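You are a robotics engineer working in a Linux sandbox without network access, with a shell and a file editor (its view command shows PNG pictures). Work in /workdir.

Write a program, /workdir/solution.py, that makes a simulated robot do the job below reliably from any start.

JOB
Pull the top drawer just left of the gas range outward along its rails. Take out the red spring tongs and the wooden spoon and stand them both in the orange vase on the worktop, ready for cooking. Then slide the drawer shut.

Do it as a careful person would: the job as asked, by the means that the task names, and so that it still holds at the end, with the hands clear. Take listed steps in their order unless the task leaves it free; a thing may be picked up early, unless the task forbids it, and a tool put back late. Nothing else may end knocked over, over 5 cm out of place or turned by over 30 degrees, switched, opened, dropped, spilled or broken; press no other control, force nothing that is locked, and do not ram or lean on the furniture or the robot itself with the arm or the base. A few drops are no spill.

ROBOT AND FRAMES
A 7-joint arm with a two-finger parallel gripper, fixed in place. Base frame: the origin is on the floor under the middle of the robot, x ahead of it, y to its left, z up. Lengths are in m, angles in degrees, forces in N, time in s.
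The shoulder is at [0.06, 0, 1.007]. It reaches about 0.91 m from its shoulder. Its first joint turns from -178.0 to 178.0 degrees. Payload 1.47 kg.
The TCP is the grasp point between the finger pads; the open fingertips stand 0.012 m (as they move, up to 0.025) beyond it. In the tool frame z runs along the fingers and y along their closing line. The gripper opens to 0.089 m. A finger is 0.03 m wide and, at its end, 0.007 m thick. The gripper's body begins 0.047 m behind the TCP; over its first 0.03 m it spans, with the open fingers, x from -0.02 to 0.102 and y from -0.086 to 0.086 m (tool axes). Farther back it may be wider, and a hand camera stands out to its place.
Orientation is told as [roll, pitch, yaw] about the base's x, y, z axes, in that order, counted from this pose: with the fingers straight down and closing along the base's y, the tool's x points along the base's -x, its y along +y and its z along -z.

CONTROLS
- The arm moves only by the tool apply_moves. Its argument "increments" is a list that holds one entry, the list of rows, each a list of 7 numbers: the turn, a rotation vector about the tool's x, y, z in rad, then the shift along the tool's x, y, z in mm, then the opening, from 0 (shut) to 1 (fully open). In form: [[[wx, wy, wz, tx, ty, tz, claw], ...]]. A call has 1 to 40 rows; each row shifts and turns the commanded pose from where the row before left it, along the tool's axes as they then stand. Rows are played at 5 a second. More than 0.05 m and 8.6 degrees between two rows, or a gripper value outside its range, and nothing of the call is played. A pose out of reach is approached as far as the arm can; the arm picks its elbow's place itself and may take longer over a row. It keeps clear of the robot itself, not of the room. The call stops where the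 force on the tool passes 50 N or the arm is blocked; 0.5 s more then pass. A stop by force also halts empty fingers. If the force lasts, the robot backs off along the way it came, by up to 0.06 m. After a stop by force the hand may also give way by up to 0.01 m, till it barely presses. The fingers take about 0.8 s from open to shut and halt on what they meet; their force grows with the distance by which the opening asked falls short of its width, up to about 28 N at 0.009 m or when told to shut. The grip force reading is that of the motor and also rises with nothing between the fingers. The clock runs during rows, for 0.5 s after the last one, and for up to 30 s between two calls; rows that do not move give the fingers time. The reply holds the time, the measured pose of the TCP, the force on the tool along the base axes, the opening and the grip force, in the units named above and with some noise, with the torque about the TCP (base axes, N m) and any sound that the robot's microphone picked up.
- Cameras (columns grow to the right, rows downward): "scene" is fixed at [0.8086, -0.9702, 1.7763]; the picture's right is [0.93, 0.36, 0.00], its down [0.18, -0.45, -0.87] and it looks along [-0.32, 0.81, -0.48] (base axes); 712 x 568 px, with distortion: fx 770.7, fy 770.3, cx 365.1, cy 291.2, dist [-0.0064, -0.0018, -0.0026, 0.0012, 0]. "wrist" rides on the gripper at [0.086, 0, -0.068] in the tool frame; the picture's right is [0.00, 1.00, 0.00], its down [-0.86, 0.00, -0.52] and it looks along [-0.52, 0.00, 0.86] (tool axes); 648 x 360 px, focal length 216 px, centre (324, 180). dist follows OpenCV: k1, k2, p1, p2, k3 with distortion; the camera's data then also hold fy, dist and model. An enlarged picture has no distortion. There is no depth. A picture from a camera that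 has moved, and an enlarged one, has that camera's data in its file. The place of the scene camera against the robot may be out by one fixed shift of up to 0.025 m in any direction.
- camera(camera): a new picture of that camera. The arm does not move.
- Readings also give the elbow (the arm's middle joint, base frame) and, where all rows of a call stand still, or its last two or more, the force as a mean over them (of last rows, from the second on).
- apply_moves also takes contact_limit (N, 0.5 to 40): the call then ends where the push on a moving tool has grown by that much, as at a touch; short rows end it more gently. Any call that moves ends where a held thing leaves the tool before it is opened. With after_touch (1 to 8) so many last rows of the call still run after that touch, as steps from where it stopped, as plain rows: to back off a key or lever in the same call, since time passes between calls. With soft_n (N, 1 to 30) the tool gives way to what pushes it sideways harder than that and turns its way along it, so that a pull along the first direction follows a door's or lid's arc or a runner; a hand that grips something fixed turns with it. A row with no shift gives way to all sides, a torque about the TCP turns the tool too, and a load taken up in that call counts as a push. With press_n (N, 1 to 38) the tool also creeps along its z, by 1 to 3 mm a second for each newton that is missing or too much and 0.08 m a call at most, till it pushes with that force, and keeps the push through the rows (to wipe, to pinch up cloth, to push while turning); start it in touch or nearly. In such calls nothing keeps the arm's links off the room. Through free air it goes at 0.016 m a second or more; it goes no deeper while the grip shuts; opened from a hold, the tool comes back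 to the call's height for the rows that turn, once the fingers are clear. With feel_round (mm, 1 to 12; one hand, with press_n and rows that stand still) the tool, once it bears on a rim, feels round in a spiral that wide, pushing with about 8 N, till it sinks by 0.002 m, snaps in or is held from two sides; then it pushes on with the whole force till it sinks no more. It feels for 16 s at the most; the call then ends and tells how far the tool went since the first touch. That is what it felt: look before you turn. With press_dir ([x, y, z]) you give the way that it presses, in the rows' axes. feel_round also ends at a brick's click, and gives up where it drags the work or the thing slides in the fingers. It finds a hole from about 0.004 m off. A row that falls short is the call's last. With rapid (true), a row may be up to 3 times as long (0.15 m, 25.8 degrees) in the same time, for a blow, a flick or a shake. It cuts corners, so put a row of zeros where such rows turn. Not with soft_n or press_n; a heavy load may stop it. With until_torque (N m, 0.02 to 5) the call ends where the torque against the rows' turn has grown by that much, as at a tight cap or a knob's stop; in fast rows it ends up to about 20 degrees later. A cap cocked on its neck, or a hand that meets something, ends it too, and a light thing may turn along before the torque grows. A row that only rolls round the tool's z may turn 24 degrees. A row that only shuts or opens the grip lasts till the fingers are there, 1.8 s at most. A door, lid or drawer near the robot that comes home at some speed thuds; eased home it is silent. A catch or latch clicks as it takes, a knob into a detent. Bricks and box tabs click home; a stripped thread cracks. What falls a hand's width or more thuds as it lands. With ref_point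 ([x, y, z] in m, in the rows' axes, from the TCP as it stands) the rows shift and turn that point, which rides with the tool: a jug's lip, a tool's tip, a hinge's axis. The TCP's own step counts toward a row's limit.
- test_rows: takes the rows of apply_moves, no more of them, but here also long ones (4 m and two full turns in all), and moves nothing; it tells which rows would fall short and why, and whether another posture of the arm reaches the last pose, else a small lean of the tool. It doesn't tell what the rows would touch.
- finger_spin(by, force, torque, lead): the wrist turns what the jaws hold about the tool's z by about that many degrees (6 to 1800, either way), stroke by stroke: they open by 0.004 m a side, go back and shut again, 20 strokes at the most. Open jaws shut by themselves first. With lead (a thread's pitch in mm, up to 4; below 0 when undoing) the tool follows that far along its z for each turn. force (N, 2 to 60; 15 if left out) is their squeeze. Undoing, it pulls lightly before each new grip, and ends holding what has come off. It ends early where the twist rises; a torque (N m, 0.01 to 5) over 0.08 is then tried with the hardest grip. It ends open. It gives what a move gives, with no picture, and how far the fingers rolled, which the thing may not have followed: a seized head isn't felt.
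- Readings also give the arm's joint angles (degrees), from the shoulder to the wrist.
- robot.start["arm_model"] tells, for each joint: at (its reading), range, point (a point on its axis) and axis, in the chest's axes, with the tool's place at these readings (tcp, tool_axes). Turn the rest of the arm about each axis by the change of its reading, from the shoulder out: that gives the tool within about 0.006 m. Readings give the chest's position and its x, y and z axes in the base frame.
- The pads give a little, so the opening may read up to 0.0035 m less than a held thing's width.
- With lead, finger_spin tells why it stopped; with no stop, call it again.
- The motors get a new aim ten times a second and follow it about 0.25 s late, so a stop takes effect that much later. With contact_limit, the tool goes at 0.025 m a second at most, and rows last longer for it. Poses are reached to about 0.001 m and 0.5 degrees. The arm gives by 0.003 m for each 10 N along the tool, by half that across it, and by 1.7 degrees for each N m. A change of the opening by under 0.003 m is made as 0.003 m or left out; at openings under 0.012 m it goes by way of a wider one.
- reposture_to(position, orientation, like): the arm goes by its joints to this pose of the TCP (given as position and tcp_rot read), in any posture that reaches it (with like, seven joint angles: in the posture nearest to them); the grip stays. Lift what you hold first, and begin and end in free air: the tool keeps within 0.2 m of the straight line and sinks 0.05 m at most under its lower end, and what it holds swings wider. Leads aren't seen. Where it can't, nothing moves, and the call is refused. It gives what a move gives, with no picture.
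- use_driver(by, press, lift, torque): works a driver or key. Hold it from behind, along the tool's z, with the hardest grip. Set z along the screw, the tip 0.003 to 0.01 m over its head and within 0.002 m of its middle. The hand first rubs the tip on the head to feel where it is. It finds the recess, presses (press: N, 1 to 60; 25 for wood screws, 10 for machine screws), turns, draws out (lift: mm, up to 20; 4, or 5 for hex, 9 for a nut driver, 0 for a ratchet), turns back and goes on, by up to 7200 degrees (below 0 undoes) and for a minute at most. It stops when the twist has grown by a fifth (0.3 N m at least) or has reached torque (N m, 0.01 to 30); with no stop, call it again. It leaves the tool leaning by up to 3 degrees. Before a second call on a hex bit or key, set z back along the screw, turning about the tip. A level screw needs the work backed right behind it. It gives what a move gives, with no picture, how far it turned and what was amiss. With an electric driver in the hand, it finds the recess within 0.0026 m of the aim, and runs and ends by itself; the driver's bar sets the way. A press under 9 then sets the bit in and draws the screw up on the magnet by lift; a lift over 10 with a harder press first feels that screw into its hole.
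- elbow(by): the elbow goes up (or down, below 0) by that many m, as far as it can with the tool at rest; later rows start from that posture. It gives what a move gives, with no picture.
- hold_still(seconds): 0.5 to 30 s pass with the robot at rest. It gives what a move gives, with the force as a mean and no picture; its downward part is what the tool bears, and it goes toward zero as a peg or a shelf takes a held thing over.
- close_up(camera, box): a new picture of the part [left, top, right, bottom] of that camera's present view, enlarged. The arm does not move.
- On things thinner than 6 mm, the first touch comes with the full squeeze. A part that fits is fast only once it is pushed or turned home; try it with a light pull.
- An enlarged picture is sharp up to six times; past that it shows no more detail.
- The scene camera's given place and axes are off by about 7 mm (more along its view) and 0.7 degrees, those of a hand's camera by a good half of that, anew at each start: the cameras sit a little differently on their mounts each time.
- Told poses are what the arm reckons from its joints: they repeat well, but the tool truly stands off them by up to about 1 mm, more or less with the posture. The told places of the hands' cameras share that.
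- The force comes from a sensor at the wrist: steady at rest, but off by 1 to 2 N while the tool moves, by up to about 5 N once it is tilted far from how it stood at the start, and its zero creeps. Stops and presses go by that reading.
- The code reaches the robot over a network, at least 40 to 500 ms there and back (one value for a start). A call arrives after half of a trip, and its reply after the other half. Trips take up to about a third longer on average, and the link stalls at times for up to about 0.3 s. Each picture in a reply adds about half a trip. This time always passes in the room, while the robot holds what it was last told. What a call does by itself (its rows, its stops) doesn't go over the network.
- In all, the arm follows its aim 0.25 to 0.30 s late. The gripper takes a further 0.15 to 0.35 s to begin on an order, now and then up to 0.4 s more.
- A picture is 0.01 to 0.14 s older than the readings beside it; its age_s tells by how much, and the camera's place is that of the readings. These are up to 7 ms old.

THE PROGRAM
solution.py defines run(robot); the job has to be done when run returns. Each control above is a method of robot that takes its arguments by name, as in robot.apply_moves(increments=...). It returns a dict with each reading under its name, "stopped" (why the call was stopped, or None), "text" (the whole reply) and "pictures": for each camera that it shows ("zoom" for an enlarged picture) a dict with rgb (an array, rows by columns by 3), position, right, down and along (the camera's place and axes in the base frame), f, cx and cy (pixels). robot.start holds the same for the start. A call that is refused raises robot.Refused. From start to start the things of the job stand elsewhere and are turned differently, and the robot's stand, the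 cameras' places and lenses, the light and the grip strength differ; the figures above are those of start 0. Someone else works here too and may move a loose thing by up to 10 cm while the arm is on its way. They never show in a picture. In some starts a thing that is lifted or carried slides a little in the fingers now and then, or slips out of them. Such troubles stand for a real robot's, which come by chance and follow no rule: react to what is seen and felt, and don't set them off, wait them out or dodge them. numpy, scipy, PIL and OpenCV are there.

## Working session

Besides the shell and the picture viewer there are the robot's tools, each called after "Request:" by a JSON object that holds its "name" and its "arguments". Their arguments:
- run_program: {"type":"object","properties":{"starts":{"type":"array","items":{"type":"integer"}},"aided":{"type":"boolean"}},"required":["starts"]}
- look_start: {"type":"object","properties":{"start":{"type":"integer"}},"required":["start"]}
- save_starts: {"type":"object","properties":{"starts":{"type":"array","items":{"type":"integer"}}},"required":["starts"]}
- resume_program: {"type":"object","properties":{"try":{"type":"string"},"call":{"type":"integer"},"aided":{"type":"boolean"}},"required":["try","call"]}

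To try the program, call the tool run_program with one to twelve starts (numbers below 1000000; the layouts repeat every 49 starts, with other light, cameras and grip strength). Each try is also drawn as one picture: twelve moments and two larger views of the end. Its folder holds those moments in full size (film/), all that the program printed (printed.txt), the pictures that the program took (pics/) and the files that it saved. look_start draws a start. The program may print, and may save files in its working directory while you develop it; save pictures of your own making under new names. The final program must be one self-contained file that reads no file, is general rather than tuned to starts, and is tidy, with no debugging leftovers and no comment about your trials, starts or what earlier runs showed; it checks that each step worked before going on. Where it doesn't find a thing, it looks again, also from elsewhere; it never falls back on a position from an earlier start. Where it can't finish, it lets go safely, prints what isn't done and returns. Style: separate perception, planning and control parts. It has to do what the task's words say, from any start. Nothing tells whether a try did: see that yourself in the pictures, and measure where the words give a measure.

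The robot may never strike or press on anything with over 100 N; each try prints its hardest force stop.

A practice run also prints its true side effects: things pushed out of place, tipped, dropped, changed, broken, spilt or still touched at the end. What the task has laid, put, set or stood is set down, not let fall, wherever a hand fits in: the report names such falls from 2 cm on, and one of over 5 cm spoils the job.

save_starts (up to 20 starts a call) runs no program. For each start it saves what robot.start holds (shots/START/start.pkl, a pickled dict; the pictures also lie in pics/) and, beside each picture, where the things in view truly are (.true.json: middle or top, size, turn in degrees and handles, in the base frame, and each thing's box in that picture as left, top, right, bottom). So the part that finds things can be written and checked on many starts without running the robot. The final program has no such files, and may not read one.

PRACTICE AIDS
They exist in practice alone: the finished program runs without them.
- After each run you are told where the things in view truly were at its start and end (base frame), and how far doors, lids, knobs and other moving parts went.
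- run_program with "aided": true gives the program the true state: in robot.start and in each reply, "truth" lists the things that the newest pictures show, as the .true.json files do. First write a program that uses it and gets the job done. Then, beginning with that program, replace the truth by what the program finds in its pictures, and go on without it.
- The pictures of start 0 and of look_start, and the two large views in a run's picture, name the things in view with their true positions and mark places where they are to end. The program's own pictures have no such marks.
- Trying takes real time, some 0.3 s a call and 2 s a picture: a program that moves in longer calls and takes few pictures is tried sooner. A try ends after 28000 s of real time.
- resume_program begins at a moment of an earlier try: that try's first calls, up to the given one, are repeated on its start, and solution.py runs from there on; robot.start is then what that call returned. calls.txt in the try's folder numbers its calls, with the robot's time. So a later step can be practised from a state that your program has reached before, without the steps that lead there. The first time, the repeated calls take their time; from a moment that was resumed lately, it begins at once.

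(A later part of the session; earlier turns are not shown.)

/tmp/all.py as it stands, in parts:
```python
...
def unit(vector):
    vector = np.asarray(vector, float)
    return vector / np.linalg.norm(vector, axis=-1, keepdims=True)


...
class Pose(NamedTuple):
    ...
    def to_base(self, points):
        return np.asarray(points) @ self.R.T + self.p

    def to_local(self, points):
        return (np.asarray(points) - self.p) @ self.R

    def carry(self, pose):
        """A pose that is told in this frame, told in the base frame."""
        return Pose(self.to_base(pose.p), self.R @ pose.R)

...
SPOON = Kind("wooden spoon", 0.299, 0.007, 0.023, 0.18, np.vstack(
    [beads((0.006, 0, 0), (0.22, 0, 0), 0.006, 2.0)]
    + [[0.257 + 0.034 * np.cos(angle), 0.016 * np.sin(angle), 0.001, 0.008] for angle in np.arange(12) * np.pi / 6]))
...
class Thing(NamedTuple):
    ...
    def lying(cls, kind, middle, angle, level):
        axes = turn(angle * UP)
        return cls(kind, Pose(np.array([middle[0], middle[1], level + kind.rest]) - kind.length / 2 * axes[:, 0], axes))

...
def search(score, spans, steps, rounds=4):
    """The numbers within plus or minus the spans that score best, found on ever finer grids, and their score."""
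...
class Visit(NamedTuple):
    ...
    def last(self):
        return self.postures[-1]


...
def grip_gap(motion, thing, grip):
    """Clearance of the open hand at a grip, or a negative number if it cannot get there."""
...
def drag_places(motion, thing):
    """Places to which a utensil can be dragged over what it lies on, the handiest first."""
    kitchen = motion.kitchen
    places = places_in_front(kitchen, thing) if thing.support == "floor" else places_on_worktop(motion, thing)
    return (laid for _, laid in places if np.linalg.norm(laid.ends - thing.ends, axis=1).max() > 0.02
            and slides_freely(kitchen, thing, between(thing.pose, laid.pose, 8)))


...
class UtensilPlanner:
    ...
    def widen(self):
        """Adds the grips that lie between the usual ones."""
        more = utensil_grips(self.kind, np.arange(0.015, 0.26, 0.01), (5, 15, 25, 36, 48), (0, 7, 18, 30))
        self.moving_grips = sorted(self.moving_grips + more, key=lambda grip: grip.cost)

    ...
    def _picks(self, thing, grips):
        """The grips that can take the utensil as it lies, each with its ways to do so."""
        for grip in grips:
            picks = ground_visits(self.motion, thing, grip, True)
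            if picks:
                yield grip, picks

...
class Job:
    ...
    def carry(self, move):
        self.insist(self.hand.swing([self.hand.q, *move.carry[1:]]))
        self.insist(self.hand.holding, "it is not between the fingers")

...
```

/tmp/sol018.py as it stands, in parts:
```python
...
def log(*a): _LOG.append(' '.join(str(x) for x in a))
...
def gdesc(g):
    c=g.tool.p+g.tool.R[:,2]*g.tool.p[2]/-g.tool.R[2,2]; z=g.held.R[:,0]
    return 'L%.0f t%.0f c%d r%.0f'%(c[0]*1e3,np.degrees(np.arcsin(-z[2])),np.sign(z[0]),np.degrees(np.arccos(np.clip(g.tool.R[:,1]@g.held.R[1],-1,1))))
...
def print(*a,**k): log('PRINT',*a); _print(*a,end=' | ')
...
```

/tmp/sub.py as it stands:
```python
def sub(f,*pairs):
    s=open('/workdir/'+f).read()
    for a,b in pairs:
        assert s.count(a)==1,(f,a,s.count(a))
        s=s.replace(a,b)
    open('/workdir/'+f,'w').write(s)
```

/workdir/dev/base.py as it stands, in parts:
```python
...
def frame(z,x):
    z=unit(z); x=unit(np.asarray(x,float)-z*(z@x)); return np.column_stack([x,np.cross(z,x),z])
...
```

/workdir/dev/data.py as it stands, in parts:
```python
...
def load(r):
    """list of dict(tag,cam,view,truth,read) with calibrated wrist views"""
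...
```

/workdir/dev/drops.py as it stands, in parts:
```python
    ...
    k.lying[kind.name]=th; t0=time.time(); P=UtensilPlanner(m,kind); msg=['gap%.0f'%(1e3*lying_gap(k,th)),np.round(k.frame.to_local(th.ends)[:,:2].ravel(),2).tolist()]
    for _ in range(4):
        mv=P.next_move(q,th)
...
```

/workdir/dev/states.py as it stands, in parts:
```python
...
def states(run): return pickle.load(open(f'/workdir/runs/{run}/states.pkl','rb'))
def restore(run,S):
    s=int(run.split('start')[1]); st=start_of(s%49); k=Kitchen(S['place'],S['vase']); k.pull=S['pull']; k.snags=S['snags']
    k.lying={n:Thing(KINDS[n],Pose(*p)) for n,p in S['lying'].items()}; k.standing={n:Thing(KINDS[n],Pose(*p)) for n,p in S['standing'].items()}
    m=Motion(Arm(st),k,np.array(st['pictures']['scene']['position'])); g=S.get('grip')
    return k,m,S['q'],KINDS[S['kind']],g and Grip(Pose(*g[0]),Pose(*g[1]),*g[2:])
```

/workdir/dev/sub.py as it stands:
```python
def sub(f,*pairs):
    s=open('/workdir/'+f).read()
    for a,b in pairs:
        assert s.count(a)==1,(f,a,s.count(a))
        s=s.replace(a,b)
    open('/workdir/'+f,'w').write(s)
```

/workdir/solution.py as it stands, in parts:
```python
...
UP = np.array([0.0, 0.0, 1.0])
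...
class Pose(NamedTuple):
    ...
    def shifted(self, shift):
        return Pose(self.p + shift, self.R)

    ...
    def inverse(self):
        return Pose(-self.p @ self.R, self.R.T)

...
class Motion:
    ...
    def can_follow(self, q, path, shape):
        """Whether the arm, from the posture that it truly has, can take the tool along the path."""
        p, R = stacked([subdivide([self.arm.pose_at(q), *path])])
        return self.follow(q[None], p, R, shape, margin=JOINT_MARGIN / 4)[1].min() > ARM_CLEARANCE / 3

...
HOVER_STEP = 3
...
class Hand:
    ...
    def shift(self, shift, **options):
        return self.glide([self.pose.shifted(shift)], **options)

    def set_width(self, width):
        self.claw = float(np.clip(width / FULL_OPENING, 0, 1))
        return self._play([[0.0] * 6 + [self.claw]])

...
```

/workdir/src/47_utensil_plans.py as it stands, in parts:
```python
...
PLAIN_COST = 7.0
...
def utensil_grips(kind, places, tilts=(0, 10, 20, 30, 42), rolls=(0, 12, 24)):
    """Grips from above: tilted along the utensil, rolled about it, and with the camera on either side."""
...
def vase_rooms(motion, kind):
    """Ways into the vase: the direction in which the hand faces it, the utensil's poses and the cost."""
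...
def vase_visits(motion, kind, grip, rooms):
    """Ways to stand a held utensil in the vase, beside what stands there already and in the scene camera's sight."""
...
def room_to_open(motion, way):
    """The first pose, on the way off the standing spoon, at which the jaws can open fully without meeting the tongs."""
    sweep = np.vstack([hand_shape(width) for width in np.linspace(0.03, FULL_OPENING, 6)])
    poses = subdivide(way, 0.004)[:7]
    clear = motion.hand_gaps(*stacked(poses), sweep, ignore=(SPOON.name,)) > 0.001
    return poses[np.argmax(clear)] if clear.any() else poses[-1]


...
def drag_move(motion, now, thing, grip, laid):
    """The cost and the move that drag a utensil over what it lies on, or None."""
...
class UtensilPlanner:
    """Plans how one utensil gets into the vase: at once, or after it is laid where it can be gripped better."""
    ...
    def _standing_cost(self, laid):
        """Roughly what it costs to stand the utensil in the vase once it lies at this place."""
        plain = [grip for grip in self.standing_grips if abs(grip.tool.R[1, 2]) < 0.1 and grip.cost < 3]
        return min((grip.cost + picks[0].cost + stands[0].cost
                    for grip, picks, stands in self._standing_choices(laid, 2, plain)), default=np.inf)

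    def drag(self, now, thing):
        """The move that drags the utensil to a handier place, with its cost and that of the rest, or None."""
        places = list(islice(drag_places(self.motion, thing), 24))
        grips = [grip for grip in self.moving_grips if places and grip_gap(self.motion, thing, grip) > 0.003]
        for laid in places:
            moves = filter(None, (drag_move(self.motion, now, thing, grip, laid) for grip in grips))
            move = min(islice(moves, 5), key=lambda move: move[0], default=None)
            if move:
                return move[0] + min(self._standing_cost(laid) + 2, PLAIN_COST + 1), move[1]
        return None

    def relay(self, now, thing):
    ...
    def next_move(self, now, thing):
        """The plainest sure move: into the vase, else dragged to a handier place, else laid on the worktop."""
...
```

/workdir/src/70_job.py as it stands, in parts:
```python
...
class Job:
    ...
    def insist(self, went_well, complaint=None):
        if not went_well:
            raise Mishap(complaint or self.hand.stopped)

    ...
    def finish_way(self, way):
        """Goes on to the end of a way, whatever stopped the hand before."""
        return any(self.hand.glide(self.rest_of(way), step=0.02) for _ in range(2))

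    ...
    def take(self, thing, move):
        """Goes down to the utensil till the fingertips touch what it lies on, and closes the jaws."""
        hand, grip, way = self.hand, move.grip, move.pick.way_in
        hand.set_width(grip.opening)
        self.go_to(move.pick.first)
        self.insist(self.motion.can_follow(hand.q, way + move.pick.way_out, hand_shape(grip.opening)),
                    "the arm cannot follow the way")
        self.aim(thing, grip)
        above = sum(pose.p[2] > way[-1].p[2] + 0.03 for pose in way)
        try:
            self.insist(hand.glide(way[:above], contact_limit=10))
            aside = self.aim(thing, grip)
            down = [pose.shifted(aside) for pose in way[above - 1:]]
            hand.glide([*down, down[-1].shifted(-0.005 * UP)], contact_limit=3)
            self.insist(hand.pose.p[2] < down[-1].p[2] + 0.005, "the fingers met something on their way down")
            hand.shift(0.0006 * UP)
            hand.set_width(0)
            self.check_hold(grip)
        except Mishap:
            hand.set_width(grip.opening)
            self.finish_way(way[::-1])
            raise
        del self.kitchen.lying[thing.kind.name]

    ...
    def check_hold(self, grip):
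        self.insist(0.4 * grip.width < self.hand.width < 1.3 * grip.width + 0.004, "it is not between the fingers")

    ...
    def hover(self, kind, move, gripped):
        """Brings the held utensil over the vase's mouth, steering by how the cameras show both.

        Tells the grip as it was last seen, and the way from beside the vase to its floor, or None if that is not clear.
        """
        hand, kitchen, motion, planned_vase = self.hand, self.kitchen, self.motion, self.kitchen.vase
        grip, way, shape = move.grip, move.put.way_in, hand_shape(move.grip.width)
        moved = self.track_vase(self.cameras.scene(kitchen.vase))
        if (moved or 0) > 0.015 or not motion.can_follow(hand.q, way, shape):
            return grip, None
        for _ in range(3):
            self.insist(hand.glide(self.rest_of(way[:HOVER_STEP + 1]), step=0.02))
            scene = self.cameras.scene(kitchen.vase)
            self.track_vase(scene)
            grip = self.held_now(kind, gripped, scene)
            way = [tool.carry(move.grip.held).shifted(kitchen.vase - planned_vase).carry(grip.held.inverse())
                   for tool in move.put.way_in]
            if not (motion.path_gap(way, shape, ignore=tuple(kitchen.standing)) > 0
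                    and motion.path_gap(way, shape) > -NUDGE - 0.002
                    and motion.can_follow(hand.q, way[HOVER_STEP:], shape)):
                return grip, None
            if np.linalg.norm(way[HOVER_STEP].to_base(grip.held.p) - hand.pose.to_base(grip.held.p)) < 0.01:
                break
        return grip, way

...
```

```bash
cd /workdir; python3 - <<'EOF'
s=open('dev/drops.py').read()
a=s.index("    for _ in range(4):")
open('/tmp/drops2.py','w').write(s[:a]+'''    P.widen(); G=[g for g in P.moving_grips if grip_gap(m,th,g)>.003]
    picks=list(islice(P._picks(th,G),5))
    print(s,*msg,'vase',np.round(k.frame.to_local(k.vase)[:2],2),'shoulder',np.round(k.frame.to_local(m.arm.shoulder)[:2],2),'grips',len(G),sorted({gdesc(g).split()[0] for g in G})[:30:3],'picks',[gdesc(g) for g,_ in picks][:2],'places',len(list(drag_places(m,th))),flush=True)
''')
EOF
export OMP_NUM_THREADS=1; timeout 500 python3 /tmp/drops2.py 1 15 21 27 35 37 39 6
```

```text
1 gap11 [0.11, -0.2, 0.17, 0.1] vase [ 0.08 -0.02] shoulder [-0.59  0.15] grips 0 [] picks [] places 41
15 gap72 [0.42, 0.1, 0.23, -0.13] vase [0.3  0.16] shoulder [-0.43  0.4 ] grips 0 [] picks [] places 60
21 gap39 [0.35, -0.14, 0.34, 0.16] vase [0.13 0.1 ] shoulder [-0.54  0.15] grips 0 [] picks [] places 50
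27 gap18 [0.32, 0.32, 0.41, 0.03] vase [0.29 0.18] shoulder [-0.44  0.39] grips 37 ['L15', 'L45', 'L75'] picks [] places 0
35 gap20 [0.22, 0.41, 0.31, 0.12] vase [0.12 0.12] shoulder [-0.59  0.14] grips 0 [] picks [] places 39
37 gap25 [0.34, 0.18, 0.41, -0.11] vase [ 0.3  -0.09] shoulder [-0.33 -0.4 ] grips 0 [] picks [] places 52
39 gap1 [0.33, 0.29, 0.11, 0.09] vase [0.06 0.09] shoulder [-0.59  0.  ] grips 9 ['L105', 'L135', 'L95'] picks [] places 72
6 gap5 [0.28, 0.01, 0.48, -0.19] vase [ 0.1  -0.04] shoulder [-0.54 -0.06] grips 39 ['L105', 'L25', 'L55', 'L95'] picks ['L25 y0 t-48 c1 r18', 'L15 y0 t-48 c1 r18'] places 21
```

```bash
cd /workdir; cat > /tmp/e5.py <<'EOF'
exec(open('/workdir/dev/sub.py').read())
sub('src/47_utensil_plans.py',
('''        for laid in places:
            moves = filter(None, (drag_move(self.motion, now, thing, grip, laid) for grip in grips))
            move = min(islice(moves, 5), key=lambda move: move[0], default=None)
            if move:
                return move[0] + min(self._standing_cost(laid) + 2, PLAIN_COST + 1), move[1]
        return None
''','''        halfway = []
        for laid in places:
            moves = filter(None, (drag_move(self.motion, now, thing, grip, laid) for grip in grips))
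            cost, move = min(islice(moves, 5), key=lambda option: option[0], default=(0, None))
            if move:
                rest = self._standing_cost(laid)
                option = cost + min(rest + 2, PLAIN_COST + 1), move
                if rest < np.inf or thing.support == "floor":
                    return option
                halfway.append(option)
        return halfway[0] if halfway else None
'''))
EOF
python3 /tmp/e5.py; ./build.sh; cat > /tmp/t67.py <<'EOF'
exec(open('/workdir/dev/states.py').read())
run='018_start67'; S=[S for S in states(run) if S['what']=='move' and S['kind']=='tongs'][1]
k,m,q,kind,_=restore(run,S); th=k.lying['tongs']; P=UtensilPlanner(m,kind); t0=time.time()
for _ in range(4):
    mv=P.next_move(q,th)
    if not mv: print('none'); break
    print(('stand' if not mv.laid else 'lay' if mv.carry else 'drag'),gdesc(mv.grip),time.time()-t0); q=mv.put.last
    if not mv.laid: break
    th=mv.laid; k.lying[kind.name]=th; print(np.round(k.frame.to_local(th.ends),2))
for run in sorted(r for r in os.listdir('/workdir/runs') if r[:3] in ('018',)):
    SS=[S for S in states(run) if S['what']=='move' and S['kind']==SPOON.name and S['ok'] and S['standing']]
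    if not SS: continue
    k,m,q,kind,_=restore(run,SS[0]); k.snags=np.zeros((0,4)); rooms=vase_rooms(m,kind); out=[]
    for g in [g for g in utensil_grips(kind,(.20,),(0,10),(0,))][:4]:
        V=vase_visits(m,kind,g,rooms)
        if not V: out.append('-'); continue
        v=V[0]; o=room_to_open(m,v.way_out); sp=v.way_in[-1].carry(g.held); f=-unit((v.way_out[-1].p-v.way_out[0].p)*[1,1,0])
        out.append('%s c%.1f back%.0f s%.0f lean%.0f'%(gdesc(g).split(' ',2)[2][:-3],v.cost,1e3*np.linalg.norm(o.p-v.way_out[0].p),1e3*(sp.to_base([.2,0,0])-k.vase)@f,np.degrees(sp.R[:,0]@f)))
    print(run[9:],' | '.join(out),flush=True)
EOF
export OMP_NUM_THREADS=1; timeout 560 python3 /tmp/t67.py
```

```text
2542 solution.py
drag L35 y0 t-20 c1 r0 1.811767816543579
[[ 0.05 -0.14  0.93]
 [ 0.05  0.14  0.93]]
stand L205 y26 t-0 c1 r0 4.262745141983032
49 t-0 c-1 c1.1 back0 s-11 lean-9 | t-0 c1 c0.6 back19 s6 lean-2 | t-10 c-1 c2.2 back23 s-0 lean0 | t-10 c1 c1.1 back8 s1 lean-6
50 t-0 c-1 c0.4 back8 s1 lean-6 | t-0 c1 c0.5 back12 s11 lean-4 | t-10 c-1 c2.2 back23 s-0 lean-0 | t-10 c1 c0.5 back12 s11 lean-4
51 t-0 c-1 c0.2 back8 s1 lean-6 | t-0 c1 c0.5 back8 s1 lean-6 | t-10 c-1 c8.1 back0 s-11 lean4 | t-10 c1 c1.0 back4 s1 lean-6
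52 t-0 c-1 c0.5 back8 s1 lean-6 | t-0 c1 c0.5 back8 s1 lean-6 | t-10 c-1 c6.8 back19 s10 lean9 | t-10 c1 c0.7 back12 s11 lean-4
53 t-0 c-1 c0.8 back12 s11 lean-4 | t-0 c1 c0.7 back8 s1 lean-6 | t-10 c-1 c5.2 back0 s-11 lean4 | t-10 c1 c1.1 back8 s1 lean-6
56 t-0 c-1 c0.3 back8 s1 lean-6 | t-0 c1 c0.4 back8 s1 lean-6 | t-10 c-1 c8.0 back8 s10 lean9 | t-10 c1 c1.2 back16 s6 lean-2
66 t-0 c-1 c0.8 back4 s1 lean-6 | t-0 c1 c0.8 back4 s1 lean-6 | t-10 c-1 c3.7 back23 s-0 lean-0 | t-10 c1 c1.2 back16 s6 lean-2
73 t-0 c-1 c0.9 back12 s11 lean-4 | t-0 c1 c1.5 back23 s6 lean-2 | t-10 c-1 c4.9 back0 s-11 lean4 | t-10 c1 c1.5 back23 s6 lean-2
74 t-0 c-1 c0.2 back19 s6 lean-2 | t-0 c1 c0.2 back19 s6 lean-2 | t-10 c-1 c1.3 back23 s0 lean0 | t-10 c1 c0.7 back19 s6 lean-2
83 t-0 c-1 c0.3 back4 s1 lean-6 | t-0 c1 c0.1 back4 s1 lean-6 | t-10 c-1 c2.0 back23 s0 lean0 | t-10 c1 c0.8 back4 s1 lean-6
94 t-0 c-1 c0.6 back23 s6 lean-2 | t-0 c1 c0.6 back23 s6 lean-2 | t-10 c-1 c4.2 back0 s-11 lean4 | t-10 c1 c1.2 back23 s6 lean-2
```

```bash
cd /workdir; cat > dev/near.py <<'EOF'
import pickle,os,sys,numpy as np
for run in sorted(r for r in os.listdir('/workdir/runs') if r[:3] in sys.argv[1:]):
    L=pickle.load(open(f'/workdir/runs/{run}/log.pkl','rb')); ev=[]; last={}; fmax=(0,0)
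    for i,(n,kw,rep) in enumerate(L):
        if 'force' in rep and np.linalg.norm(rep['force'])>fmax[0]: fmax=(round(float(np.linalg.norm(rep['force']))),i)
        for t in rep.get('truth',[]) or []:
            if t['name'] in('vase','turner'):
                c=np.array(t['centre']); nm=t['name']
                if nm=='vase' and (t.get('tilt',0)>=1 or (nm in last and np.linalg.norm(c-last[nm])>.0025)): ev.append('#%d tilt%s d%.0f'%(i,t.get('tilt'),1e3*np.linalg.norm(c-last[nm])))
                last[nm]=c
        if 'heard' in rep.get('text',''): ev.append('#%d %s'%(i,[l for l in rep['text'].split('\n') if 'heard' in l][0][7:]))
    print(run,'Fmax',fmax,ev[:8],flush=True)
EOF
python3 dev/near.py 017 018
```

```text
017_start81 Fmax (21, 18) ['#149 click']
017_start85 Fmax (18, 22) ['#162 tilt1 d2', '#163 tilt1 d1', '#164 tilt1 d1', '#165 tilt1 d0', '#245 tilt7 d11', '#246 tilt0 d11', '#276 click']
017_start86 Fmax (11, 23) ['#150 click']
017_start87 Fmax (10, 20) ['#117 click']
017_start88 Fmax (12, 20) ['#140 click']
017_start89 Fmax (11, 20) ['#100 click']
017_start90 Fmax (11, 172) ['#173 click']
017_start91 Fmax (12, 19) ['#135 click']
017_start92 Fmax (10, 211) ['#212 click']
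017_start95 Fmax (12, 162) ['#70 tilt1 d2', '#71 tilt1 d0', '#72 tilt1 d0', '#163 click']
017_start96 Fmax (21, 18) ['#139 click']
017_start97 Fmax (18, 17) ['#161 click']
018_start49 Fmax (23, 26) ['#101 click']
018_start50 Fmax (14, 99) ['#100 click']
018_start51 Fmax (12, 21) ['#131 click']
018_start52 Fmax (12, 24) ['#104 click']
018_start53 Fmax (12, 22) ['#166 click']
018_start56 Fmax (10, 18) ['#94 click']
018_start66 Fmax (17, 94) ['#95 click']
018_start67 Fmax (14, 136) ['#43 thud', '#137 click']
018_start73 Fmax (12, 189) ['#105 tilt32 d52', '#106 tilt35 d6', '#107 tilt56 d43', '#108 tilt56 d1', '#109 tilt56 d0', '#110 tilt59 d6', '#111 tilt59 d0', '#112 tilt59 d0']
018_start74 Fmax (16, 20) ['#202 click']
018_start83 Fmax (10, 181) ['#191 click']
018_start94 Fmax (11, 26) ['#154 click']
```

```bash
cd /workdir; cat > /tmp/slips.py <<'EOF'
import pickle,os,sys,numpy as np
for run in sorted(r for r in os.listdir('/workdir/runs') if r[:3] in ('014','015','017','018')):
    L=pickle.load(open(f'/workdir/runs/{run}/log.pkl','rb'))
    for i,(n,kw,rep) in enumerate(L):
        if rep.get('stopped') and 'left the tool' in rep['stopped']:
            j=max(k for k in range(i) if L[k][0]=='apply_moves' and len(L[k][1]['increments'][0])==1 and L[k][1]['increments'][0][0][6]==0)
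            g=L[j][2]; nl=sum(1 for k in range(j+1) if L[k][0]=='apply_moves' and L[k][1]['increments'][0]==[[0.0]*7])
            print(run[:3],run[9:],'grip no',nl,'w',g['grip_width'],'gf',g['grasp_force'],'Fz',g['force'][2],'rise %.0f'%(1e3*(rep['position'][2]-g['position'][2])),'dt %.1f'%(rep['t']-g['t']),n[:5],'w after',rep['grip_width'],'z',g['position'][2],flush=True)
EOF
python3 /tmp/slips.py
```

```text
014 76 grip no 4 w 0.012 gf 27.9 Fz 0.1 rise 50 dt 2.7 apply w after 0.0 z 0.7591
017 85 grip no 4 w 0.0118 gf 27.9 Fz 0.3 rise 36 dt 2.4 apply w after 0.0 z 0.7598
017 90 grip no 5 w 0.0124 gf 27.7 Fz 0.3 rise 42 dt 2.5 apply w after 0.0 z 0.7618
017 92 grip no 8 w 0.0108 gf 28.2 Fz 1.0 rise 28 dt 1.9 apply w after 0.0 z 0.9414
018 51 grip no 4 w 0.0116 gf 24.8 Fz -0.1 rise 31 dt 2.0 apply w after 0.0 z 0.7588
018 67 grip no 2 w 0.0061 gf 27.7 Fz 6.9 rise 511 dt 24.0 repos w after 0.0 z 0.7685
018 74 grip no 7 w 0.0129 gf 27.9 Fz 0.2 rise 79 dt 4.5 apply w after 0.0 z 0.9396
018 83 grip no 6 w 0.0124 gf 27.9 Fz 0.2 rise 51 dt 2.8 apply w after 0.0 z 0.7611
018 94 grip no 5 w 0.0116 gf 20.6 Fz 0.4 rise 41 dt 2.3 apply w after 0.0 z 0.7574
```

```bash
cd /workdir; cat > /tmp/grips.py <<'EOF'
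import pickle,os,sys,numpy as np,re
for run in sorted(r for r in os.listdir('/workdir/runs') if r[:3] in ('015','017','018')):
    T=open(f'/workdir/runs/{run}/calls.log').read().split('> carry_out')[1:]
    for t in T:
        if not t.startswith(" ('tongs") or 'drag' in t[:20]: continue
        lines=t.split('\n'); 
        if '> lift' not in lines: continue
        k=lines.index('> lift'); P=lambda l:(eval(re.search(r'\[[^]]*\]',l).group()),eval(re.search(r'F (\[[^]]*\])',l).group(1)),float(re.search(r' w ([\d.]+)',l).group(1)))
        a,b,c=P(lines[k-2]),P(lines[k-1]),P(lines[k+1]); h=re.search(r"held_now \('(\w*)', 'foot moved', (\[[^]]*\]).*?model', (\[[^]]*\])",t)
        print(run[9:],lines[0].split("'")[3][:-3],'z%.0f dz%.1f F'%(1e3*(a[0][2]-(.732 if a[0][2]<.9 else .914)),1e3*(b[0][2]-a[0][2])),b[1],'w%.1f %.1f'%(b[2]*1e3,c[2]*1e3),h and h.group(2),flush=True)
EOF
python3 /tmp/grips.py | sed 's/, /,/g' | sort -k4,4 -k3,3
```

```text
83 lay L115 t-0 c-1 z26 dz1.1 F [-0.2,-0.2,0.0] w4.0 4.0 None
89 stand L195 t-0 c-1  z28 dz0.6 F [-1.0,0.7,0.2] w3.9 3.9 [-2,1,0]
118 stand L205 t-0 c-1 z25 dz0.9 F [-0.4,-0.1,-0.1] w4.0 4.0 [0,0,3]
124 stand L205 t-0 c-1 z25 dz0.0 F [-0.1,0.0,0.0] w3.9 3.9 [-1,-2,0]
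131 stand L205 t-0 c1 z26 dz-0.1 F [-0.2,-0.3,0.2] w4.1 4.1 [6,2,27]
133 stand L205 t-0 c-1 z26 dz1.0 F [-0.3,-0.3,0.0] w4.0 4.0 [-1,1,3]
135 stand L205 t-0 c1 z25 dz-0.3 F [0.3,-0.2,-0.2] w4.1 4.1 [4,0,1]
49 stand L205 t-0 c1 z26 dz0.0 F [0.0,0.3,-0.1] w4.0 4.0 [0,2,-1]
50 stand L205 t-0 c-1 z26 dz1.0 F [-0.1,-0.3,0.5] w4.0 4.0 [0,-2,-1]
52 stand L205 t-0 c-1 z26 dz0.9 F [-0.9,0.0,0.2] w4.1 4.1 [-1,-2,2]
56 stand L205 t-0 c-1 z26 dz0.0 F [-0.4,-0.2,-0.1] w4.1 4.1 [4,2,4]
81 stand L205 t-0 c-1 z26 dz0.0 F [-0.1,0.3,-0.1] w4.2 4.2 [0,-2,20]
83 stand L205 t-0 c-1 z26 dz0.0 F [-0.1,-0.2,-0.4] w4.0 4.0 [0,1,-2]
87 stand L205 t-0 c-1 z26 dz0.9 F [0.1,0.0,0.4] w4.0 4.0 [-3,-2,12]
91 stand L205 t-0 c-1 z25 dz0.0 F [-0.1,0.0,0.1] w4.0 4.0 [0,0,-1]
92 stand L205 t-0 c1 z25 dz0.0 F [0.2,0.1,0.5] w4.0 4.0 [4,-1,21]
96 stand L205 t-0 c-1 z26 dz0.1 F [-0.4,0.0,0.1] w4.0 4.0 [-2,4,18]
97 stand L205 t-0 c-1 z25 dz-0.1 F [0.0,0.5,0.4] w4.0 4.0 [-3,0,-2]
90 stand L250 t-0 c-1 z26 dz0.0 F [0.4,-0.6,0.3] w4.8 4.8 [2,-2,10]
74 lay L135 t-10 c-1 z28 dz1.2 F [0.0,0.0,-0.1] w4.1 4.1 None
95 lay L135 t-10 c-1 z28 dz1.2 F [-1.0,-0.1,-0.2] w3.9 3.9 None
107 stand L195 t-10 c1 z28 dz0.0 F [0.3,0.7,0.0] w4.0 4.0 [0,-3,5]
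127 stand L195 t-10 c-1 z27 dz0.2 F [0.1,0.1,-0.3] w3.9 3.9 [4,2,2]
51 stand L195 t-10 c1 z28 dz0.0 F [0.4,-0.1,-0.2] w4.0 4.0 [-5,-4,21]
88 stand L195 t-10 c-1  z34 dz0.1 F [0.1,0.1,-0.1] w3.9 3.9 [0,1,-1]
94 stand L195 t-10 c-1 z28 dz1.2 F [0.3,-0.7,0.0] w4.0 4.0 [-6,2,-5]
53 stand L205 t-10 c-1 z28 dz1.0 F [-0.2,1.3,-0.1] w4.0 4.0 [3,-2,17]
86 stand L205 t-10 c1 z28 dz0.1 F [-0.1,0.2,0.7] w4.1 4.1 [-2,1,3]
118 lay L115 t-20 c-1 z29 dz0.5 F [0.0,0.0,0.9] w4.0 4.0 None
74 stand L195 t-20 c1 z29 dz0.7 F [0.2,0.2,0.0] w4.1 4.1 [1,-2,-1]
95 stand L205 t-20 c1  z31 dz0.1 F [-1.3,-1.2,-0.8] w3.9 3.9 [4,-3,-4]
92 lay L115 t-30 c-1 z30 dz0.0 F [-0.3,-1.2,1.3] w4.0 4.0 None
124 lay L115 t-36 c-1 z32 dz0.1 F [0.2,0.0,0.6] w3.9 3.9 None
135 lay L95 t-42 c-1  z33 dz0.0 F [0.0,0.5,-0.1] w4.1 4.1 None
86 lay L95 t-42 c-1  z34 dz-0.1 F [0.8,0.8,-0.4] w4.1 4.1 None
129 stand L195 t10 c-1 z28 dz0.8 F [0.3,-0.3,-0.5] w3.9 3.9 [0,2,2]
66 stand L195 t10 c1  z32 dz-0.1 F [0.8,0.7,0.1] w4.0 4.0 [6,4,25]
85 stand L195 t10 c-1  z30 dz0.2 F [-0.8,1.3,0.2] w4.1 4.1 [2,-1,-9]
128 stand L205 t10 c-1 z27 dz0.0 F [0.7,0.0,0.6] w4.1 4.1 [-2,-1,2]
112 stand L250 t10 c1 z28 dz0.9 F [-0.7,0.3,0.0] w5.3 4.9 [2,3,-6]
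73 stand L250 t10 c1 z28 dz0.1 F [-0.5,0.0,-0.2] w5.1 4.8 [-1,6,-13]
67 stand L205 t20 c1  z32 dz4.3 F [-0.7,-1.2,6.9] w6.1 4.1 None
```

```bash
cd /workdir; cat > /tmp/grips2.py <<'EOF'
import pickle,os,sys,numpy as np,re,collections
D=collections.defaultdict(list)
for run in sorted(r for r in os.listdir('/workdir/runs') if r[:3] in ('015','017','018')):
    T=open(f'/workdir/runs/{run}/calls.log').read().split('> carry_out')[1:]
    for t in T:
        lines=t.split('\n'); ks=[i for i,l in enumerate(lines) if l in('> lift','> drag')]
        if not ks: continue
        k=ks[0]; P=lambda l:(eval(re.search(r'\[[^]]*\]',l).group()),eval(re.search(r'F (\[[^]]*\])',l).group(1)),float(re.search(r' w ([\d.]+)',l).group(1)))
        a,b=P(lines[k-2]),P(lines[k-1]); d=lines[0].split("'")
        if d[1]=='tongs' and lines[k]=='> lift': continue
        D[d[1][0]+' '+d[3].split()[0]].append('%s:%s/%.1f/%.0f/%.0f'%(run[9:],''.join(d[3].split()[1:3]),1e3*(b[0][2]-a[0][2]),b[1][2],b[2]*1e3) if (b[0][2]-a[0][2]>.0015 or d[1]=='tongs') else '.')
for k,v in D.items(): print(k,' '.join(v))
EOF
python3 /tmp/grips2.py
```

```text
w stand . . . . . . . . . . . . . . . . . . . . . . . . . . . . . . . . . . . . . . . . . . .
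w lay . . . . . . . . . . . . . . .
t drag 118:L115t-30/-0.1/0/4 127:L135t-20/1.0/-0/4 129:L115t-0/-0.1/0/4 133:L135t-20/1.1/3/4 91:L135t-20/1.1/0/4 92:L35t-10/1.2/4/16 96:L135t-20/0.4/0/4 51:L135t-0/0.0/-0/4 74:L135t-10/0.1/0/4 83:L135t-10/-0.2/-2/4 94:L135t-20/0.1/2/4
w drag . . . . . . . . . . . . . .
```

```bash
cd /workdir; cat > /tmp/e6.py <<'EOF'
exec(open('/workdir/dev/sub.py').read())
sub('src/70_job.py',
('''            hand.shift(0.0006 * UP)
            hand.set_width(0)
            self.check_hold(grip)
''','''            hand.shift(0.0006 * UP)
            level = hand.pose.p[2]
            hand.set_width(0)
            self.check_hold(grip)
            self.insist(not grip.firm or hand.pose.p[2] < level + 0.003, "it is wedged under the fingers")
'''),
('''            way = [tool.carry(move.grip.held).shifted(kitchen.vase - planned_vase).carry(grip.held.inverse())
                   for tool in move.put.way_in]
''','''            way_back = way[HOVER_STEP::-1]
            way = [tool.carry(move.grip.held).shifted(kitchen.vase - planned_vase).carry(grip.held.inverse())
                   for tool in move.put.way_in]
'''),
('''                    and motion.can_follow(hand.q, way[HOVER_STEP:], shape)):
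                return grip, None
''','''                    and motion.can_follow(hand.q, way[HOVER_STEP:], shape)):
                self.insist(self.finish_way(way_back))
                return grip, None
'''))
EOF
python3 /tmp/e6.py; ./build.sh; python3 dev/lint.py; cp solution.py /tmp/sol019.py; rm -rf /tmp/src019; cp -r src /tmp/src019; python3 -c "
import random; random.seed(19); s=[random.randrange(1000,1000000) for _ in range(12)]; print(s,[x%49 for x in s])"; grep -n "truth\|open(\|pickle" solution.py
```

```text
2546 solution.py
long way_up 34
long route 33
[711017, 46354, 824039, 939906, 546748, 127551, 537337, 210188, 413651, 365032, 555905, 304421] [27, 0, 6, 37, 6, 4, 3, 27, 42, 31, 0, 33]
1708:def room_to_open(motion, way):
2518:            hand.glide([room_to_open(self.motion, way)])
```

Request:
{"name": "run_program", "arguments": {"starts": [711017,46354,824039,939906,546748,127551,537337,210188,413651,365032,555905,304421]}}

```text
start 711017: the program ran to its end; ended at 294 s after 138 calls; force stops 0; side effects: none; picture: runs/019_start711017/film.png
truly, at the start (base frame, m): pan cabinet right drawer middle [0.447, 0.659, 0.77], slid to 0.0 (shut 0.0, open 0.4); vase middle [0.27, 0.727, 1.0], turned -109.0 degrees; rubber glove middle [0.055, 0.458, 0.905]
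truly, at the end (base frame, m): pan cabinet right drawer middle [0.447, 0.659, 0.77], slid to 0.0 (shut 0.0, open 0.4); tongs middle [0.253, 0.728, 1.062], turned 116.0 degrees; vase middle [0.27, 0.727, 1.0], turned -109.0 degrees; wooden spoon middle [0.287, 0.71, 1.062], turned -45.0 degrees; rubber glove middle [0.055, 0.458, 0.905]
truly, parts that move: pan cabinet right drawer slides from 0 (shut) to 400 (open) mm: 0 at the start, 0 to 384.3 on the way, 0 at the end; left front burner knob turns from 0 (shut) to 180 (open) degrees: 0 at the start, 0 to 0 on the way, 0 at the end; left rear burner knob turns from 0 (shut) to 180 (open) degrees: 0 at the start, 0 to 0 on the way, 0 at the end; pan cabinet right door turns from 0 (shut) to 100 (open) degrees: 0 at the start, 0 to 0 on the way, 0 at the end; pan cabinet left drawer slides from 0 (shut) to 400 (open) mm: 0 at the start, 0 to 0 on the way, 0 at the end
The tongs: it does not lie where it was seen
Done: the tongs and the spoon stand in the vase, and the drawer is shut.

start 46354: the program ran to its end; ended at 267 s after 108 calls; force stops 0; side effects: none; picture: runs/019_start46354/film.png
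truly, at the start (base frame, m): pan cabinet right drawer middle [0.711, 0.292, 0.77], slid to 0.0 (shut 0.0, open 0.4); vase middle [0.597, 0.504, 1.0], turned -133.0 degrees; rubber glove middle [0.292, 0.427, 0.905]
truly, at the end (base frame, m): pan cabinet right drawer middle [0.711, 0.292, 0.77], slid to 0.0 (shut 0.0, open 0.4); tongs middle [0.604, 0.513, 1.058], turned 7.0 degrees; vase middle [0.596, 0.5, 1.0], turned -128.0 degrees; wooden spoon middle [0.579, 0.491, 1.058], turned -170.0 degrees; rubber glove middle [0.292, 0.427, 0.905]
truly, parts that move: pan cabinet right drawer slides from 0 (shut) to 400 (open) mm: 0 at the start, 0 to 370.3 on the way, 0 at the end; left front burner knob turns from 0 (shut) to 180 (open) degrees: 0 at the start, 0 to 0 on the way, 0 at the end; pan cabinet right door turns from 0 (shut) to 100 (open) degrees: 0 at the start, 0 to 0 on the way, 0 at the end; pan cabinet left drawer slides from 0 (shut) to 400 (open) mm: 0 at the start, 0 to 0 on the way, 0 at the end
Done: the tongs and the spoon stand in the vase, and the drawer is shut.

start 824039: the program ran to its end; ended at 336 s after 160 calls; force stops 0; side effects: none; picture: runs/019_start824039/film.png
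truly, at the start (base frame, m): pan cabinet right drawer middle [0.646, -0.499, 0.77], slid to 0.0 (shut 0.0, open 0.4); vase middle [0.528, -0.445, 1.0], turned -92.0 degrees
truly, at the end (base frame, m): pan cabinet right drawer middle [0.646, -0.499, 0.77], slid to 0.0 (shut 0.0, open 0.4); tongs middle [0.545, -0.446, 1.061], turned -64.0 degrees; vase middle [0.528, -0.445, 1.0], turned -92.0 degrees; wooden spoon middle [0.524, -0.423, 1.06], turned 113.0 degrees
truly, parts that move: pan cabinet right drawer slides from 0 (shut) to 400 (open) mm: 0 at the start, 0 to 387.3 on the way, 0 at the end; left front burner knob turns from 0 (shut) to 180 (open) degrees: 0 at the start, 0 to 0 on the way, 0 at the end; left rear burner knob turns from 0 (shut) to 180 (open) degrees: 0 at the start, 0 to 0 on the way, 0 at the end
The tongs: it does not lie where it was seen
Done: the tongs and the spoon stand in the vase, and the drawer is shut.

start 939906: the program ran to its end; ended at 337 s after 143 calls; force stops 0; side effects: none; picture: runs/019_start939906/film.png
truly, at the start (base frame, m): pan cabinet right drawer middle [0.609, 0.403, 0.77], slid to 0.0 (shut 0.0, open 0.4); vase middle [0.689, 0.316, 1.0], turned -36.0 degrees
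truly, at the end (base frame, m): pan cabinet right drawer middle [0.609, 0.403, 0.77], slid to 0.0 (shut 0.0, open 0.4); tongs middle [0.681, 0.332, 1.057], turned 76.0 degrees; vase middle [0.686, 0.316, 1.0], turned -40.0 degrees; wooden spoon middle [0.674, 0.299, 1.057], turned -135.0 degrees
truly, parts that move: pan cabinet right drawer slides from 0 (shut) to 400 (open) mm: 0 at the start, 0 to 252.4 on the way, 0 at the end; left front burner knob turns from 0 (shut) to 180 (open) degrees: 0 at the start, 0 to 0 on the way, 0 at the end; pan cabinet right door turns from 0 (shut) to 100 (open) degrees: 0 at the start, 0 to 0 on the way, 0 at the end; left rear burner knob turns from 0 (shut) to 180 (open) degrees: 0 at the start, 0 to 0 on the way, 0 at the end; pan cabinet left drawer slides from 0 (shut) to 400 (open) mm: 0 at the start, 0 to 0 on the way, 0 at the end
Done: the tongs and the spoon stand in the vase, and the drawer is shut.

start 546748: the program ran to its end; ended at 299 s after 141 calls; force stops 0; side effects: none; picture: runs/019_start546748/film.png
truly, at the start (base frame, m): pan cabinet right drawer middle [0.645, -0.499, 0.77], slid to 0.0 (shut 0.0, open 0.4); vase middle [0.528, -0.445, 1.0], turned -92.0 degrees
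truly, at the end (base frame, m): pan cabinet right drawer middle [0.645, -0.499, 0.77], slid to 0.0 (shut 0.0, open 0.4); tongs middle [0.545, -0.444, 1.061], turned -37.0 degrees; vase middle [0.528, -0.445, 1.0], turned -92.0 degrees; wooden spoon middle [0.508, -0.44, 1.058], turned 156.0 degrees
truly, parts that move: pan cabinet right drawer slides from 0 (shut) to 400 (open) mm: 0 at the start, 0 to 388.4 on the way, 0 at the end; left front burner knob turns from 0 (shut) to 180 (open) degrees: 0 at the start, 0 to 0 on the way, 0 at the end; left rear burner knob turns from 0 (shut) to 180 (open) degrees: 0 at the start, 0 to 0 on the way, 0 at the end
Done: the tongs and the spoon stand in the vase, and the drawer is shut.

start 127551: the program ran to its end; ended at 226 s after 109 calls; force stops 0; side effects: none; picture: runs/019_start127551/film.png
truly, at the start (base frame, m): pan cabinet right drawer middle [0.247, 0.759, 0.77], slid to 0.0 (shut 0.0, open 0.4); vase middle [0.083, 0.775, 1.0], turned -163.0 degrees; rubber glove middle [-0.145, 0.558, 0.905]; rubber glove middle [-0.276, 0.558, 0.905]
truly, at the end (base frame, m): pan cabinet right drawer middle [0.247, 0.759, 0.77], slid to 0.0 (shut 0.0, open 0.4); tongs middle [0.073, 0.785, 1.058], turned 93.0 degrees; vase middle [0.083, 0.775, 1.0], turned -163.0 degrees; wooden spoon middle [0.093, 0.758, 1.057], turned -69.0 degrees; rubber glove middle [-0.145, 0.558, 0.905]; rubber glove middle [-0.276, 0.558, 0.905]
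truly, parts that move: pan cabinet right drawer slides from 0 (shut) to 400 (open) mm: 0 at the start, 0 to 349.7 on the way, 0 at the end; left front burner knob turns from 0 (shut) to 180 (open) degrees: 0 at the start, 0 to 0 on the way, 0 at the end; left rear burner knob turns from 0 (shut) to 180 (open) degrees: 0 at the start, 0 to 0 on the way, 0 at the end; pan cabinet right door turns from 0 (shut) to 100 (open) degrees: 0 at the start, 0 to 0 on the way, 0 at the end; pan cabinet left drawer slides from 0 (shut) to 400 (open) mm: 0 at the start, 0 to 0 on the way, 0 at the end
Done: the tongs and the spoon stand in the vase, and the drawer is shut.

start 537337: the program ran to its end; ended at 256 s after 114 calls; force stops 0; side effects: none; picture: runs/019_start537337/film.png
truly, at the start (base frame, m): pan cabinet right drawer middle [0.809, 0.103, 0.77], slid to 0.0 (shut 0.0, open 0.4); vase middle [0.719, 0.305, 1.0], turned -59.0 degrees
truly, at the end (base frame, m): pan cabinet right drawer middle [0.809, 0.103, 0.77], slid to 0.0 (shut 0.0, open 0.4); tongs middle [0.715, 0.322, 1.063], turned 42.0 degrees; vase middle [0.719, 0.305, 1.0], turned -59.0 degrees; wooden spoon middle [0.706, 0.286, 1.061], turned -119.0 degrees
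truly, parts that move: pan cabinet right drawer slides from 0 (shut) to 400 (open) mm: 0 at the start, 0 to 390.9 on the way, 0 at the end; left front burner knob turns from 0 (shut) to 180 (open) degrees: 0 at the start, 0 to 0 on the way, 0 at the end; left rear burner knob turns from 0 (shut) to 180 (open) degrees: 0 at the start, 0 to 0 on the way, 0 at the end; pan cabinet right door turns from 0 (shut) to 100 (open) degrees: 0 at the start, 0 to 0 on the way, 0 at the end; pan cabinet left drawer slides from 0 (shut) to 400 (open) mm: 0 at the start, 0 to 0 on the way, 0 at the end
Done: the tongs and the spoon stand in the vase, and the drawer is shut.

start 210188: the program ran to its end; ended at 264 s after 120 calls; force stops 0; side effects: none; picture: runs/019_start210188/film.png
truly, at the start (base frame, m): pan cabinet right drawer middle [0.447, 0.659, 0.77], slid to 0.0 (shut 0.0, open 0.4); vase middle [0.27, 0.727, 1.0], turned -109.0 degrees; rubber glove middle [0.055, 0.458, 0.905]; rubber glove middle [-0.076, 0.458, 0.905]
truly, at the end (base frame, m): pan cabinet right drawer middle [0.447, 0.659, 0.77], slid to 0.0 (shut 0.0, open 0.4); tongs middle [0.253, 0.732, 1.06], turned 94.0 degrees; vase middle [0.27, 0.727, 1.0], turned -109.0 degrees; wooden spoon middle [0.257, 0.713, 1.058], turned -124.0 degrees; rubber glove middle [0.055, 0.458, 0.905]; rubber glove middle [-0.076, 0.458, 0.905]
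truly, parts that move: pan cabinet right drawer slides from 0 (shut) to 400 (open) mm: 0 at the start, 0 to 385.9 on the way, 0 at the end; pan cabinet right door turns from 0 (shut) to 100 (open) degrees: 0 at the start, 0 to 0 on the way, 0 at the end; left front burner knob turns from 0 (shut) to 180 (open) degrees: 0 at the start, 0 to 0 on the way, 0 at the end; pan cabinet left drawer slides from 0 (shut) to 400 (open) mm: 0 at the start, 0 to 0 on the way, 0 at the end
Done: the tongs and the spoon stand in the vase, and the drawer is shut.

start 413651: the program ran to its end; ended at 324 s after 143 calls; force stops 0; side effects: none; picture: runs/019_start413651/film.png
truly, at the start (base frame, m): pan cabinet right drawer middle [0.716, -0.216, 0.77], slid to 0.0 (shut 0.0, open 0.4); vase middle [0.775, -0.338, 1.0], turned -9.0 degrees
truly, at the end (base frame, m): pan cabinet right drawer middle [0.716, -0.216, 0.77], slid to 0.0 (shut 0.0, open 0.4); tongs middle [0.792, -0.337, 1.061], turned -46.0 degrees; vase middle [0.775, -0.338, 1.0], turned -9.0 degrees; wooden spoon middle [0.761, -0.322, 1.058], turned 137.0 degrees
truly, parts that move: pan cabinet right drawer slides from 0 (shut) to 400 (open) mm: 0 at the start, 0 to 373 on the way, 0 at the end; left front burner knob turns from 0 (shut) to 180 (open) degrees: 0 at the start, 0 to 0 on the way, 0 at the end; left rear burner knob turns from 0 (shut) to 180 (open) degrees: 0 at the start, 0 to 0 on the way, 0 at the end; pan cabinet right door turns from 0 (shut) to 100 (open) degrees: 0 at the start, 0 to 0 on the way, 0 at the end
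The wooden spoon: it does not lie where it was seen
Done: the tongs and the spoon stand in the vase, and the drawer is shut.

start 365032: the program ran to its end; ended at 393 s after 167 calls; force stops 0; side effects: none; picture: runs/019_start365032/film.png
truly, at the start (base frame, m): pan cabinet right drawer middle [0.659, -0.347, 0.77], slid to 0.0 (shut 0.0, open 0.4); vase middle [0.819, -0.224, 1.0], turned 29.0 degrees
truly, at the end (base frame, m): pan cabinet right drawer middle [0.659, -0.347, 0.77], slid to 0.0 (shut 0.0, open 0.4); tongs middle [0.823, -0.206, 1.061], turned 29.0 degrees; vase middle [0.819, -0.224, 1.0], turned 29.0 degrees; wooden spoon middle [0.802, -0.236, 1.058], turned -142.0 degrees
truly, parts that move: pan cabinet right drawer slides from 0 (shut) to 400 (open) mm: 0 at the start, 0 to 386.8 on the way, 0 at the end; left front burner knob turns from 0 (shut) to 180 (open) degrees: 0 at the start, 0 to 0 on the way, 0 at the end; left rear burner knob turns from 0 (shut) to 180 (open) degrees: 0 at the start, 0 to 0 on the way, 0 at the end; pan cabinet right door turns from 0 (shut) to 100 (open) degrees: 0 at the start, 0 to 0 on the way, 0 at the end; pan cabinet left drawer slides from 0 (shut) to 400 (open) mm: 0 at the start, 0 to 0 on the way, 0 at the end
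The tongs: it does not lie where it was seen
Done: the tongs and the spoon stand in the vase, and the drawer is shut.

start 555905: the program ran to its end; ended at 252 s after 110 calls; force stops 0; side effects: none; picture: runs/019_start555905/film.png
truly, at the start (base frame, m): pan cabinet right drawer middle [0.711, 0.292, 0.77], slid to 0.0 (shut 0.0, open 0.4); vase middle [0.597, 0.504, 1.0], turned -133.0 degrees
truly, at the end (base frame, m): pan cabinet right drawer middle [0.711, 0.292, 0.77], slid to 0.0 (shut 0.0, open 0.4); tongs middle [0.593, 0.518, 1.06], turned 32.0 degrees; vase middle [0.597, 0.5, 1.0], turned -128.0 degrees; wooden spoon middle [0.578, 0.498, 1.057], turned -172.0 degrees
truly, parts that move: pan cabinet right drawer slides from 0 (shut) to 400 (open) mm: 0 at the start, 0 to 373.3 on the way, 0 at the end; left front burner knob turns from 0 (shut) to 180 (open) degrees: 0 at the start, 0 to 0 on the way, 0 at the end; left rear burner knob turns from 0 (shut) to 180 (open) degrees: 0 at the start, 0 to 0 on the way, 0 at the end; pan cabinet right door turns from 0 (shut) to 100 (open) degrees: 0 at the start, 0 to 0 on the way, 0 at the end; pan cabinet left drawer slides from 0 (shut) to 400 (open) mm: 0 at the start, 0 to 0 on the way, 0 at the end
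Done: the tongs and the spoon stand in the vase, and the drawer is shut.

start 304421: the program ran to its end; ended at 261 s after 118 calls; force stops 0; side effects: none; picture: runs/019_start304421/film.png
truly, at the start (base frame, m): pan cabinet right drawer middle [0.709, 0.303, 0.77], slid to 0.0 (shut 0.0, open 0.4); vase middle [0.806, 0.192, 1.0], turned 148.0 degrees
truly, at the end (base frame, m): pan cabinet right drawer middle [0.709, 0.303, 0.77], slid to 0.0 (shut 0.0, open 0.4); tongs middle [0.799, 0.207, 1.058], turned 67.0 degrees; vase middle [0.806, 0.192, 1.0], turned 148.0 degrees; wooden spoon middle [0.787, 0.18, 1.061], turned -148.0 degrees
truly, parts that move: pan cabinet right drawer slides from 0 (shut) to 400 (open) mm: 0 at the start, 0 to 350.8 on the way, 0 at the end; left front burner knob turns from 0 (shut) to 180 (open) degrees: 0 at the start, 0 to 0 on the way, 0 at the end; pan cabinet left drawer slides from 0 (shut) to 400 (open) mm: 0 at the start, 0 to 0 on the way, 0 at the end; pan cabinet right door turns from 0 (shut) to 100 (open) degrees: 0 at the start, 0 to 0 on the way, 0 at the end; left rear burner knob turns from 0 (shut) to 180 (open) degrees: 0 at the start, 0 to 0 on the way, 0 at the end; oven light key slides from 0 (shut) to 2 (open) mm: -0 at the start, -0 to -0 on the way, -0 at the end
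Done: the tongs and the spoon stand in the vase, and the drawer is shut.
```

```bash
cd /workdir; cp /tmp/sol019.py dev/sol019.py; ls runs/019_start555905 runs/019_start555905/pics runs/019_start555905/film | grep -v json | tr '\n' ' '; sed -n 60,100p runs/019_start555905/calls.txt | cut -c1-170
```

```text
runs/019_start555905: calls.txt film film.png pics printed.txt solution.py  runs/019_start555905/film: 00_0s.png 01_12s.png 02_23s.png 03_39s.png 04_51s.png 05_79s.png 06_100s.png 07_127s.png 08_152s.png 09_196s.png 10_222s.png 11_252s.png  runs/019_start555905/pics: 000_scene.png 000_wrist.png 001_scene.png 002_wrist.png 010_wrist.png 012_wrist.png 014_wrist.png 019_wrist.png 021_wrist.png 022_scene.png 035_zoom.png 040_wrist.png 048_wrist.png 051_wrist.png 060_zoom.png 063_zoom.png 064_wrist.png 067_zoom.png 068_wrist.png 074_zoom.png 075_wrist.png 076_zoom.png 081_wrist.png 085_wrist.png 088_wrist.png 096_zoom.png 098_zoom.png 099_wrist.png 102_zoom.png 103_wrist.png 115_zoom.png 116_wrist.png 60 133.0 s close_up
61 134.3 s apply_moves
62 137.2 s reposture_to
63 139.1 s reposture_to
64 139.3 s camera
65 151.7 s apply_moves
66 154.1 s reposture_to
67 154.4 s camera
68 160.6 s apply_moves
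69 160.9 s camera
70 163.9 s apply_moves
71 164.9 s apply_moves
72 166.5 s apply_moves
73 178.5 s apply_moves
74 180.3 s reposture_to
75 182.3 s reposture_to
76 182.5 s close_up
77 184.8 s apply_moves
78 185.1 s close_up
79 185.7 s camera
80 196.4 s apply_moves
81 196.7 s close_up
82 197.1 s camera
83 199.5 s apply_moves
84 200.5 s apply_moves
85 202.3 s apply_moves
86 204.5 s apply_moves
87 205.4 s apply_moves
88 207.1 s reposture_to
89 208.5 s reposture_to
90 210.4 s reposture_to
91 212.3 s reposture_to
92 213.5 s reposture_to
93 213.8 s close_up
94 214.2 s camera
95 222.4 s apply_moves
96 224.2 s reposture_to
97 225.8 s reposture_to
98 227.4 s reposture_to
99 229.0 s reposture_to
100 230.5 s reposture_to
```

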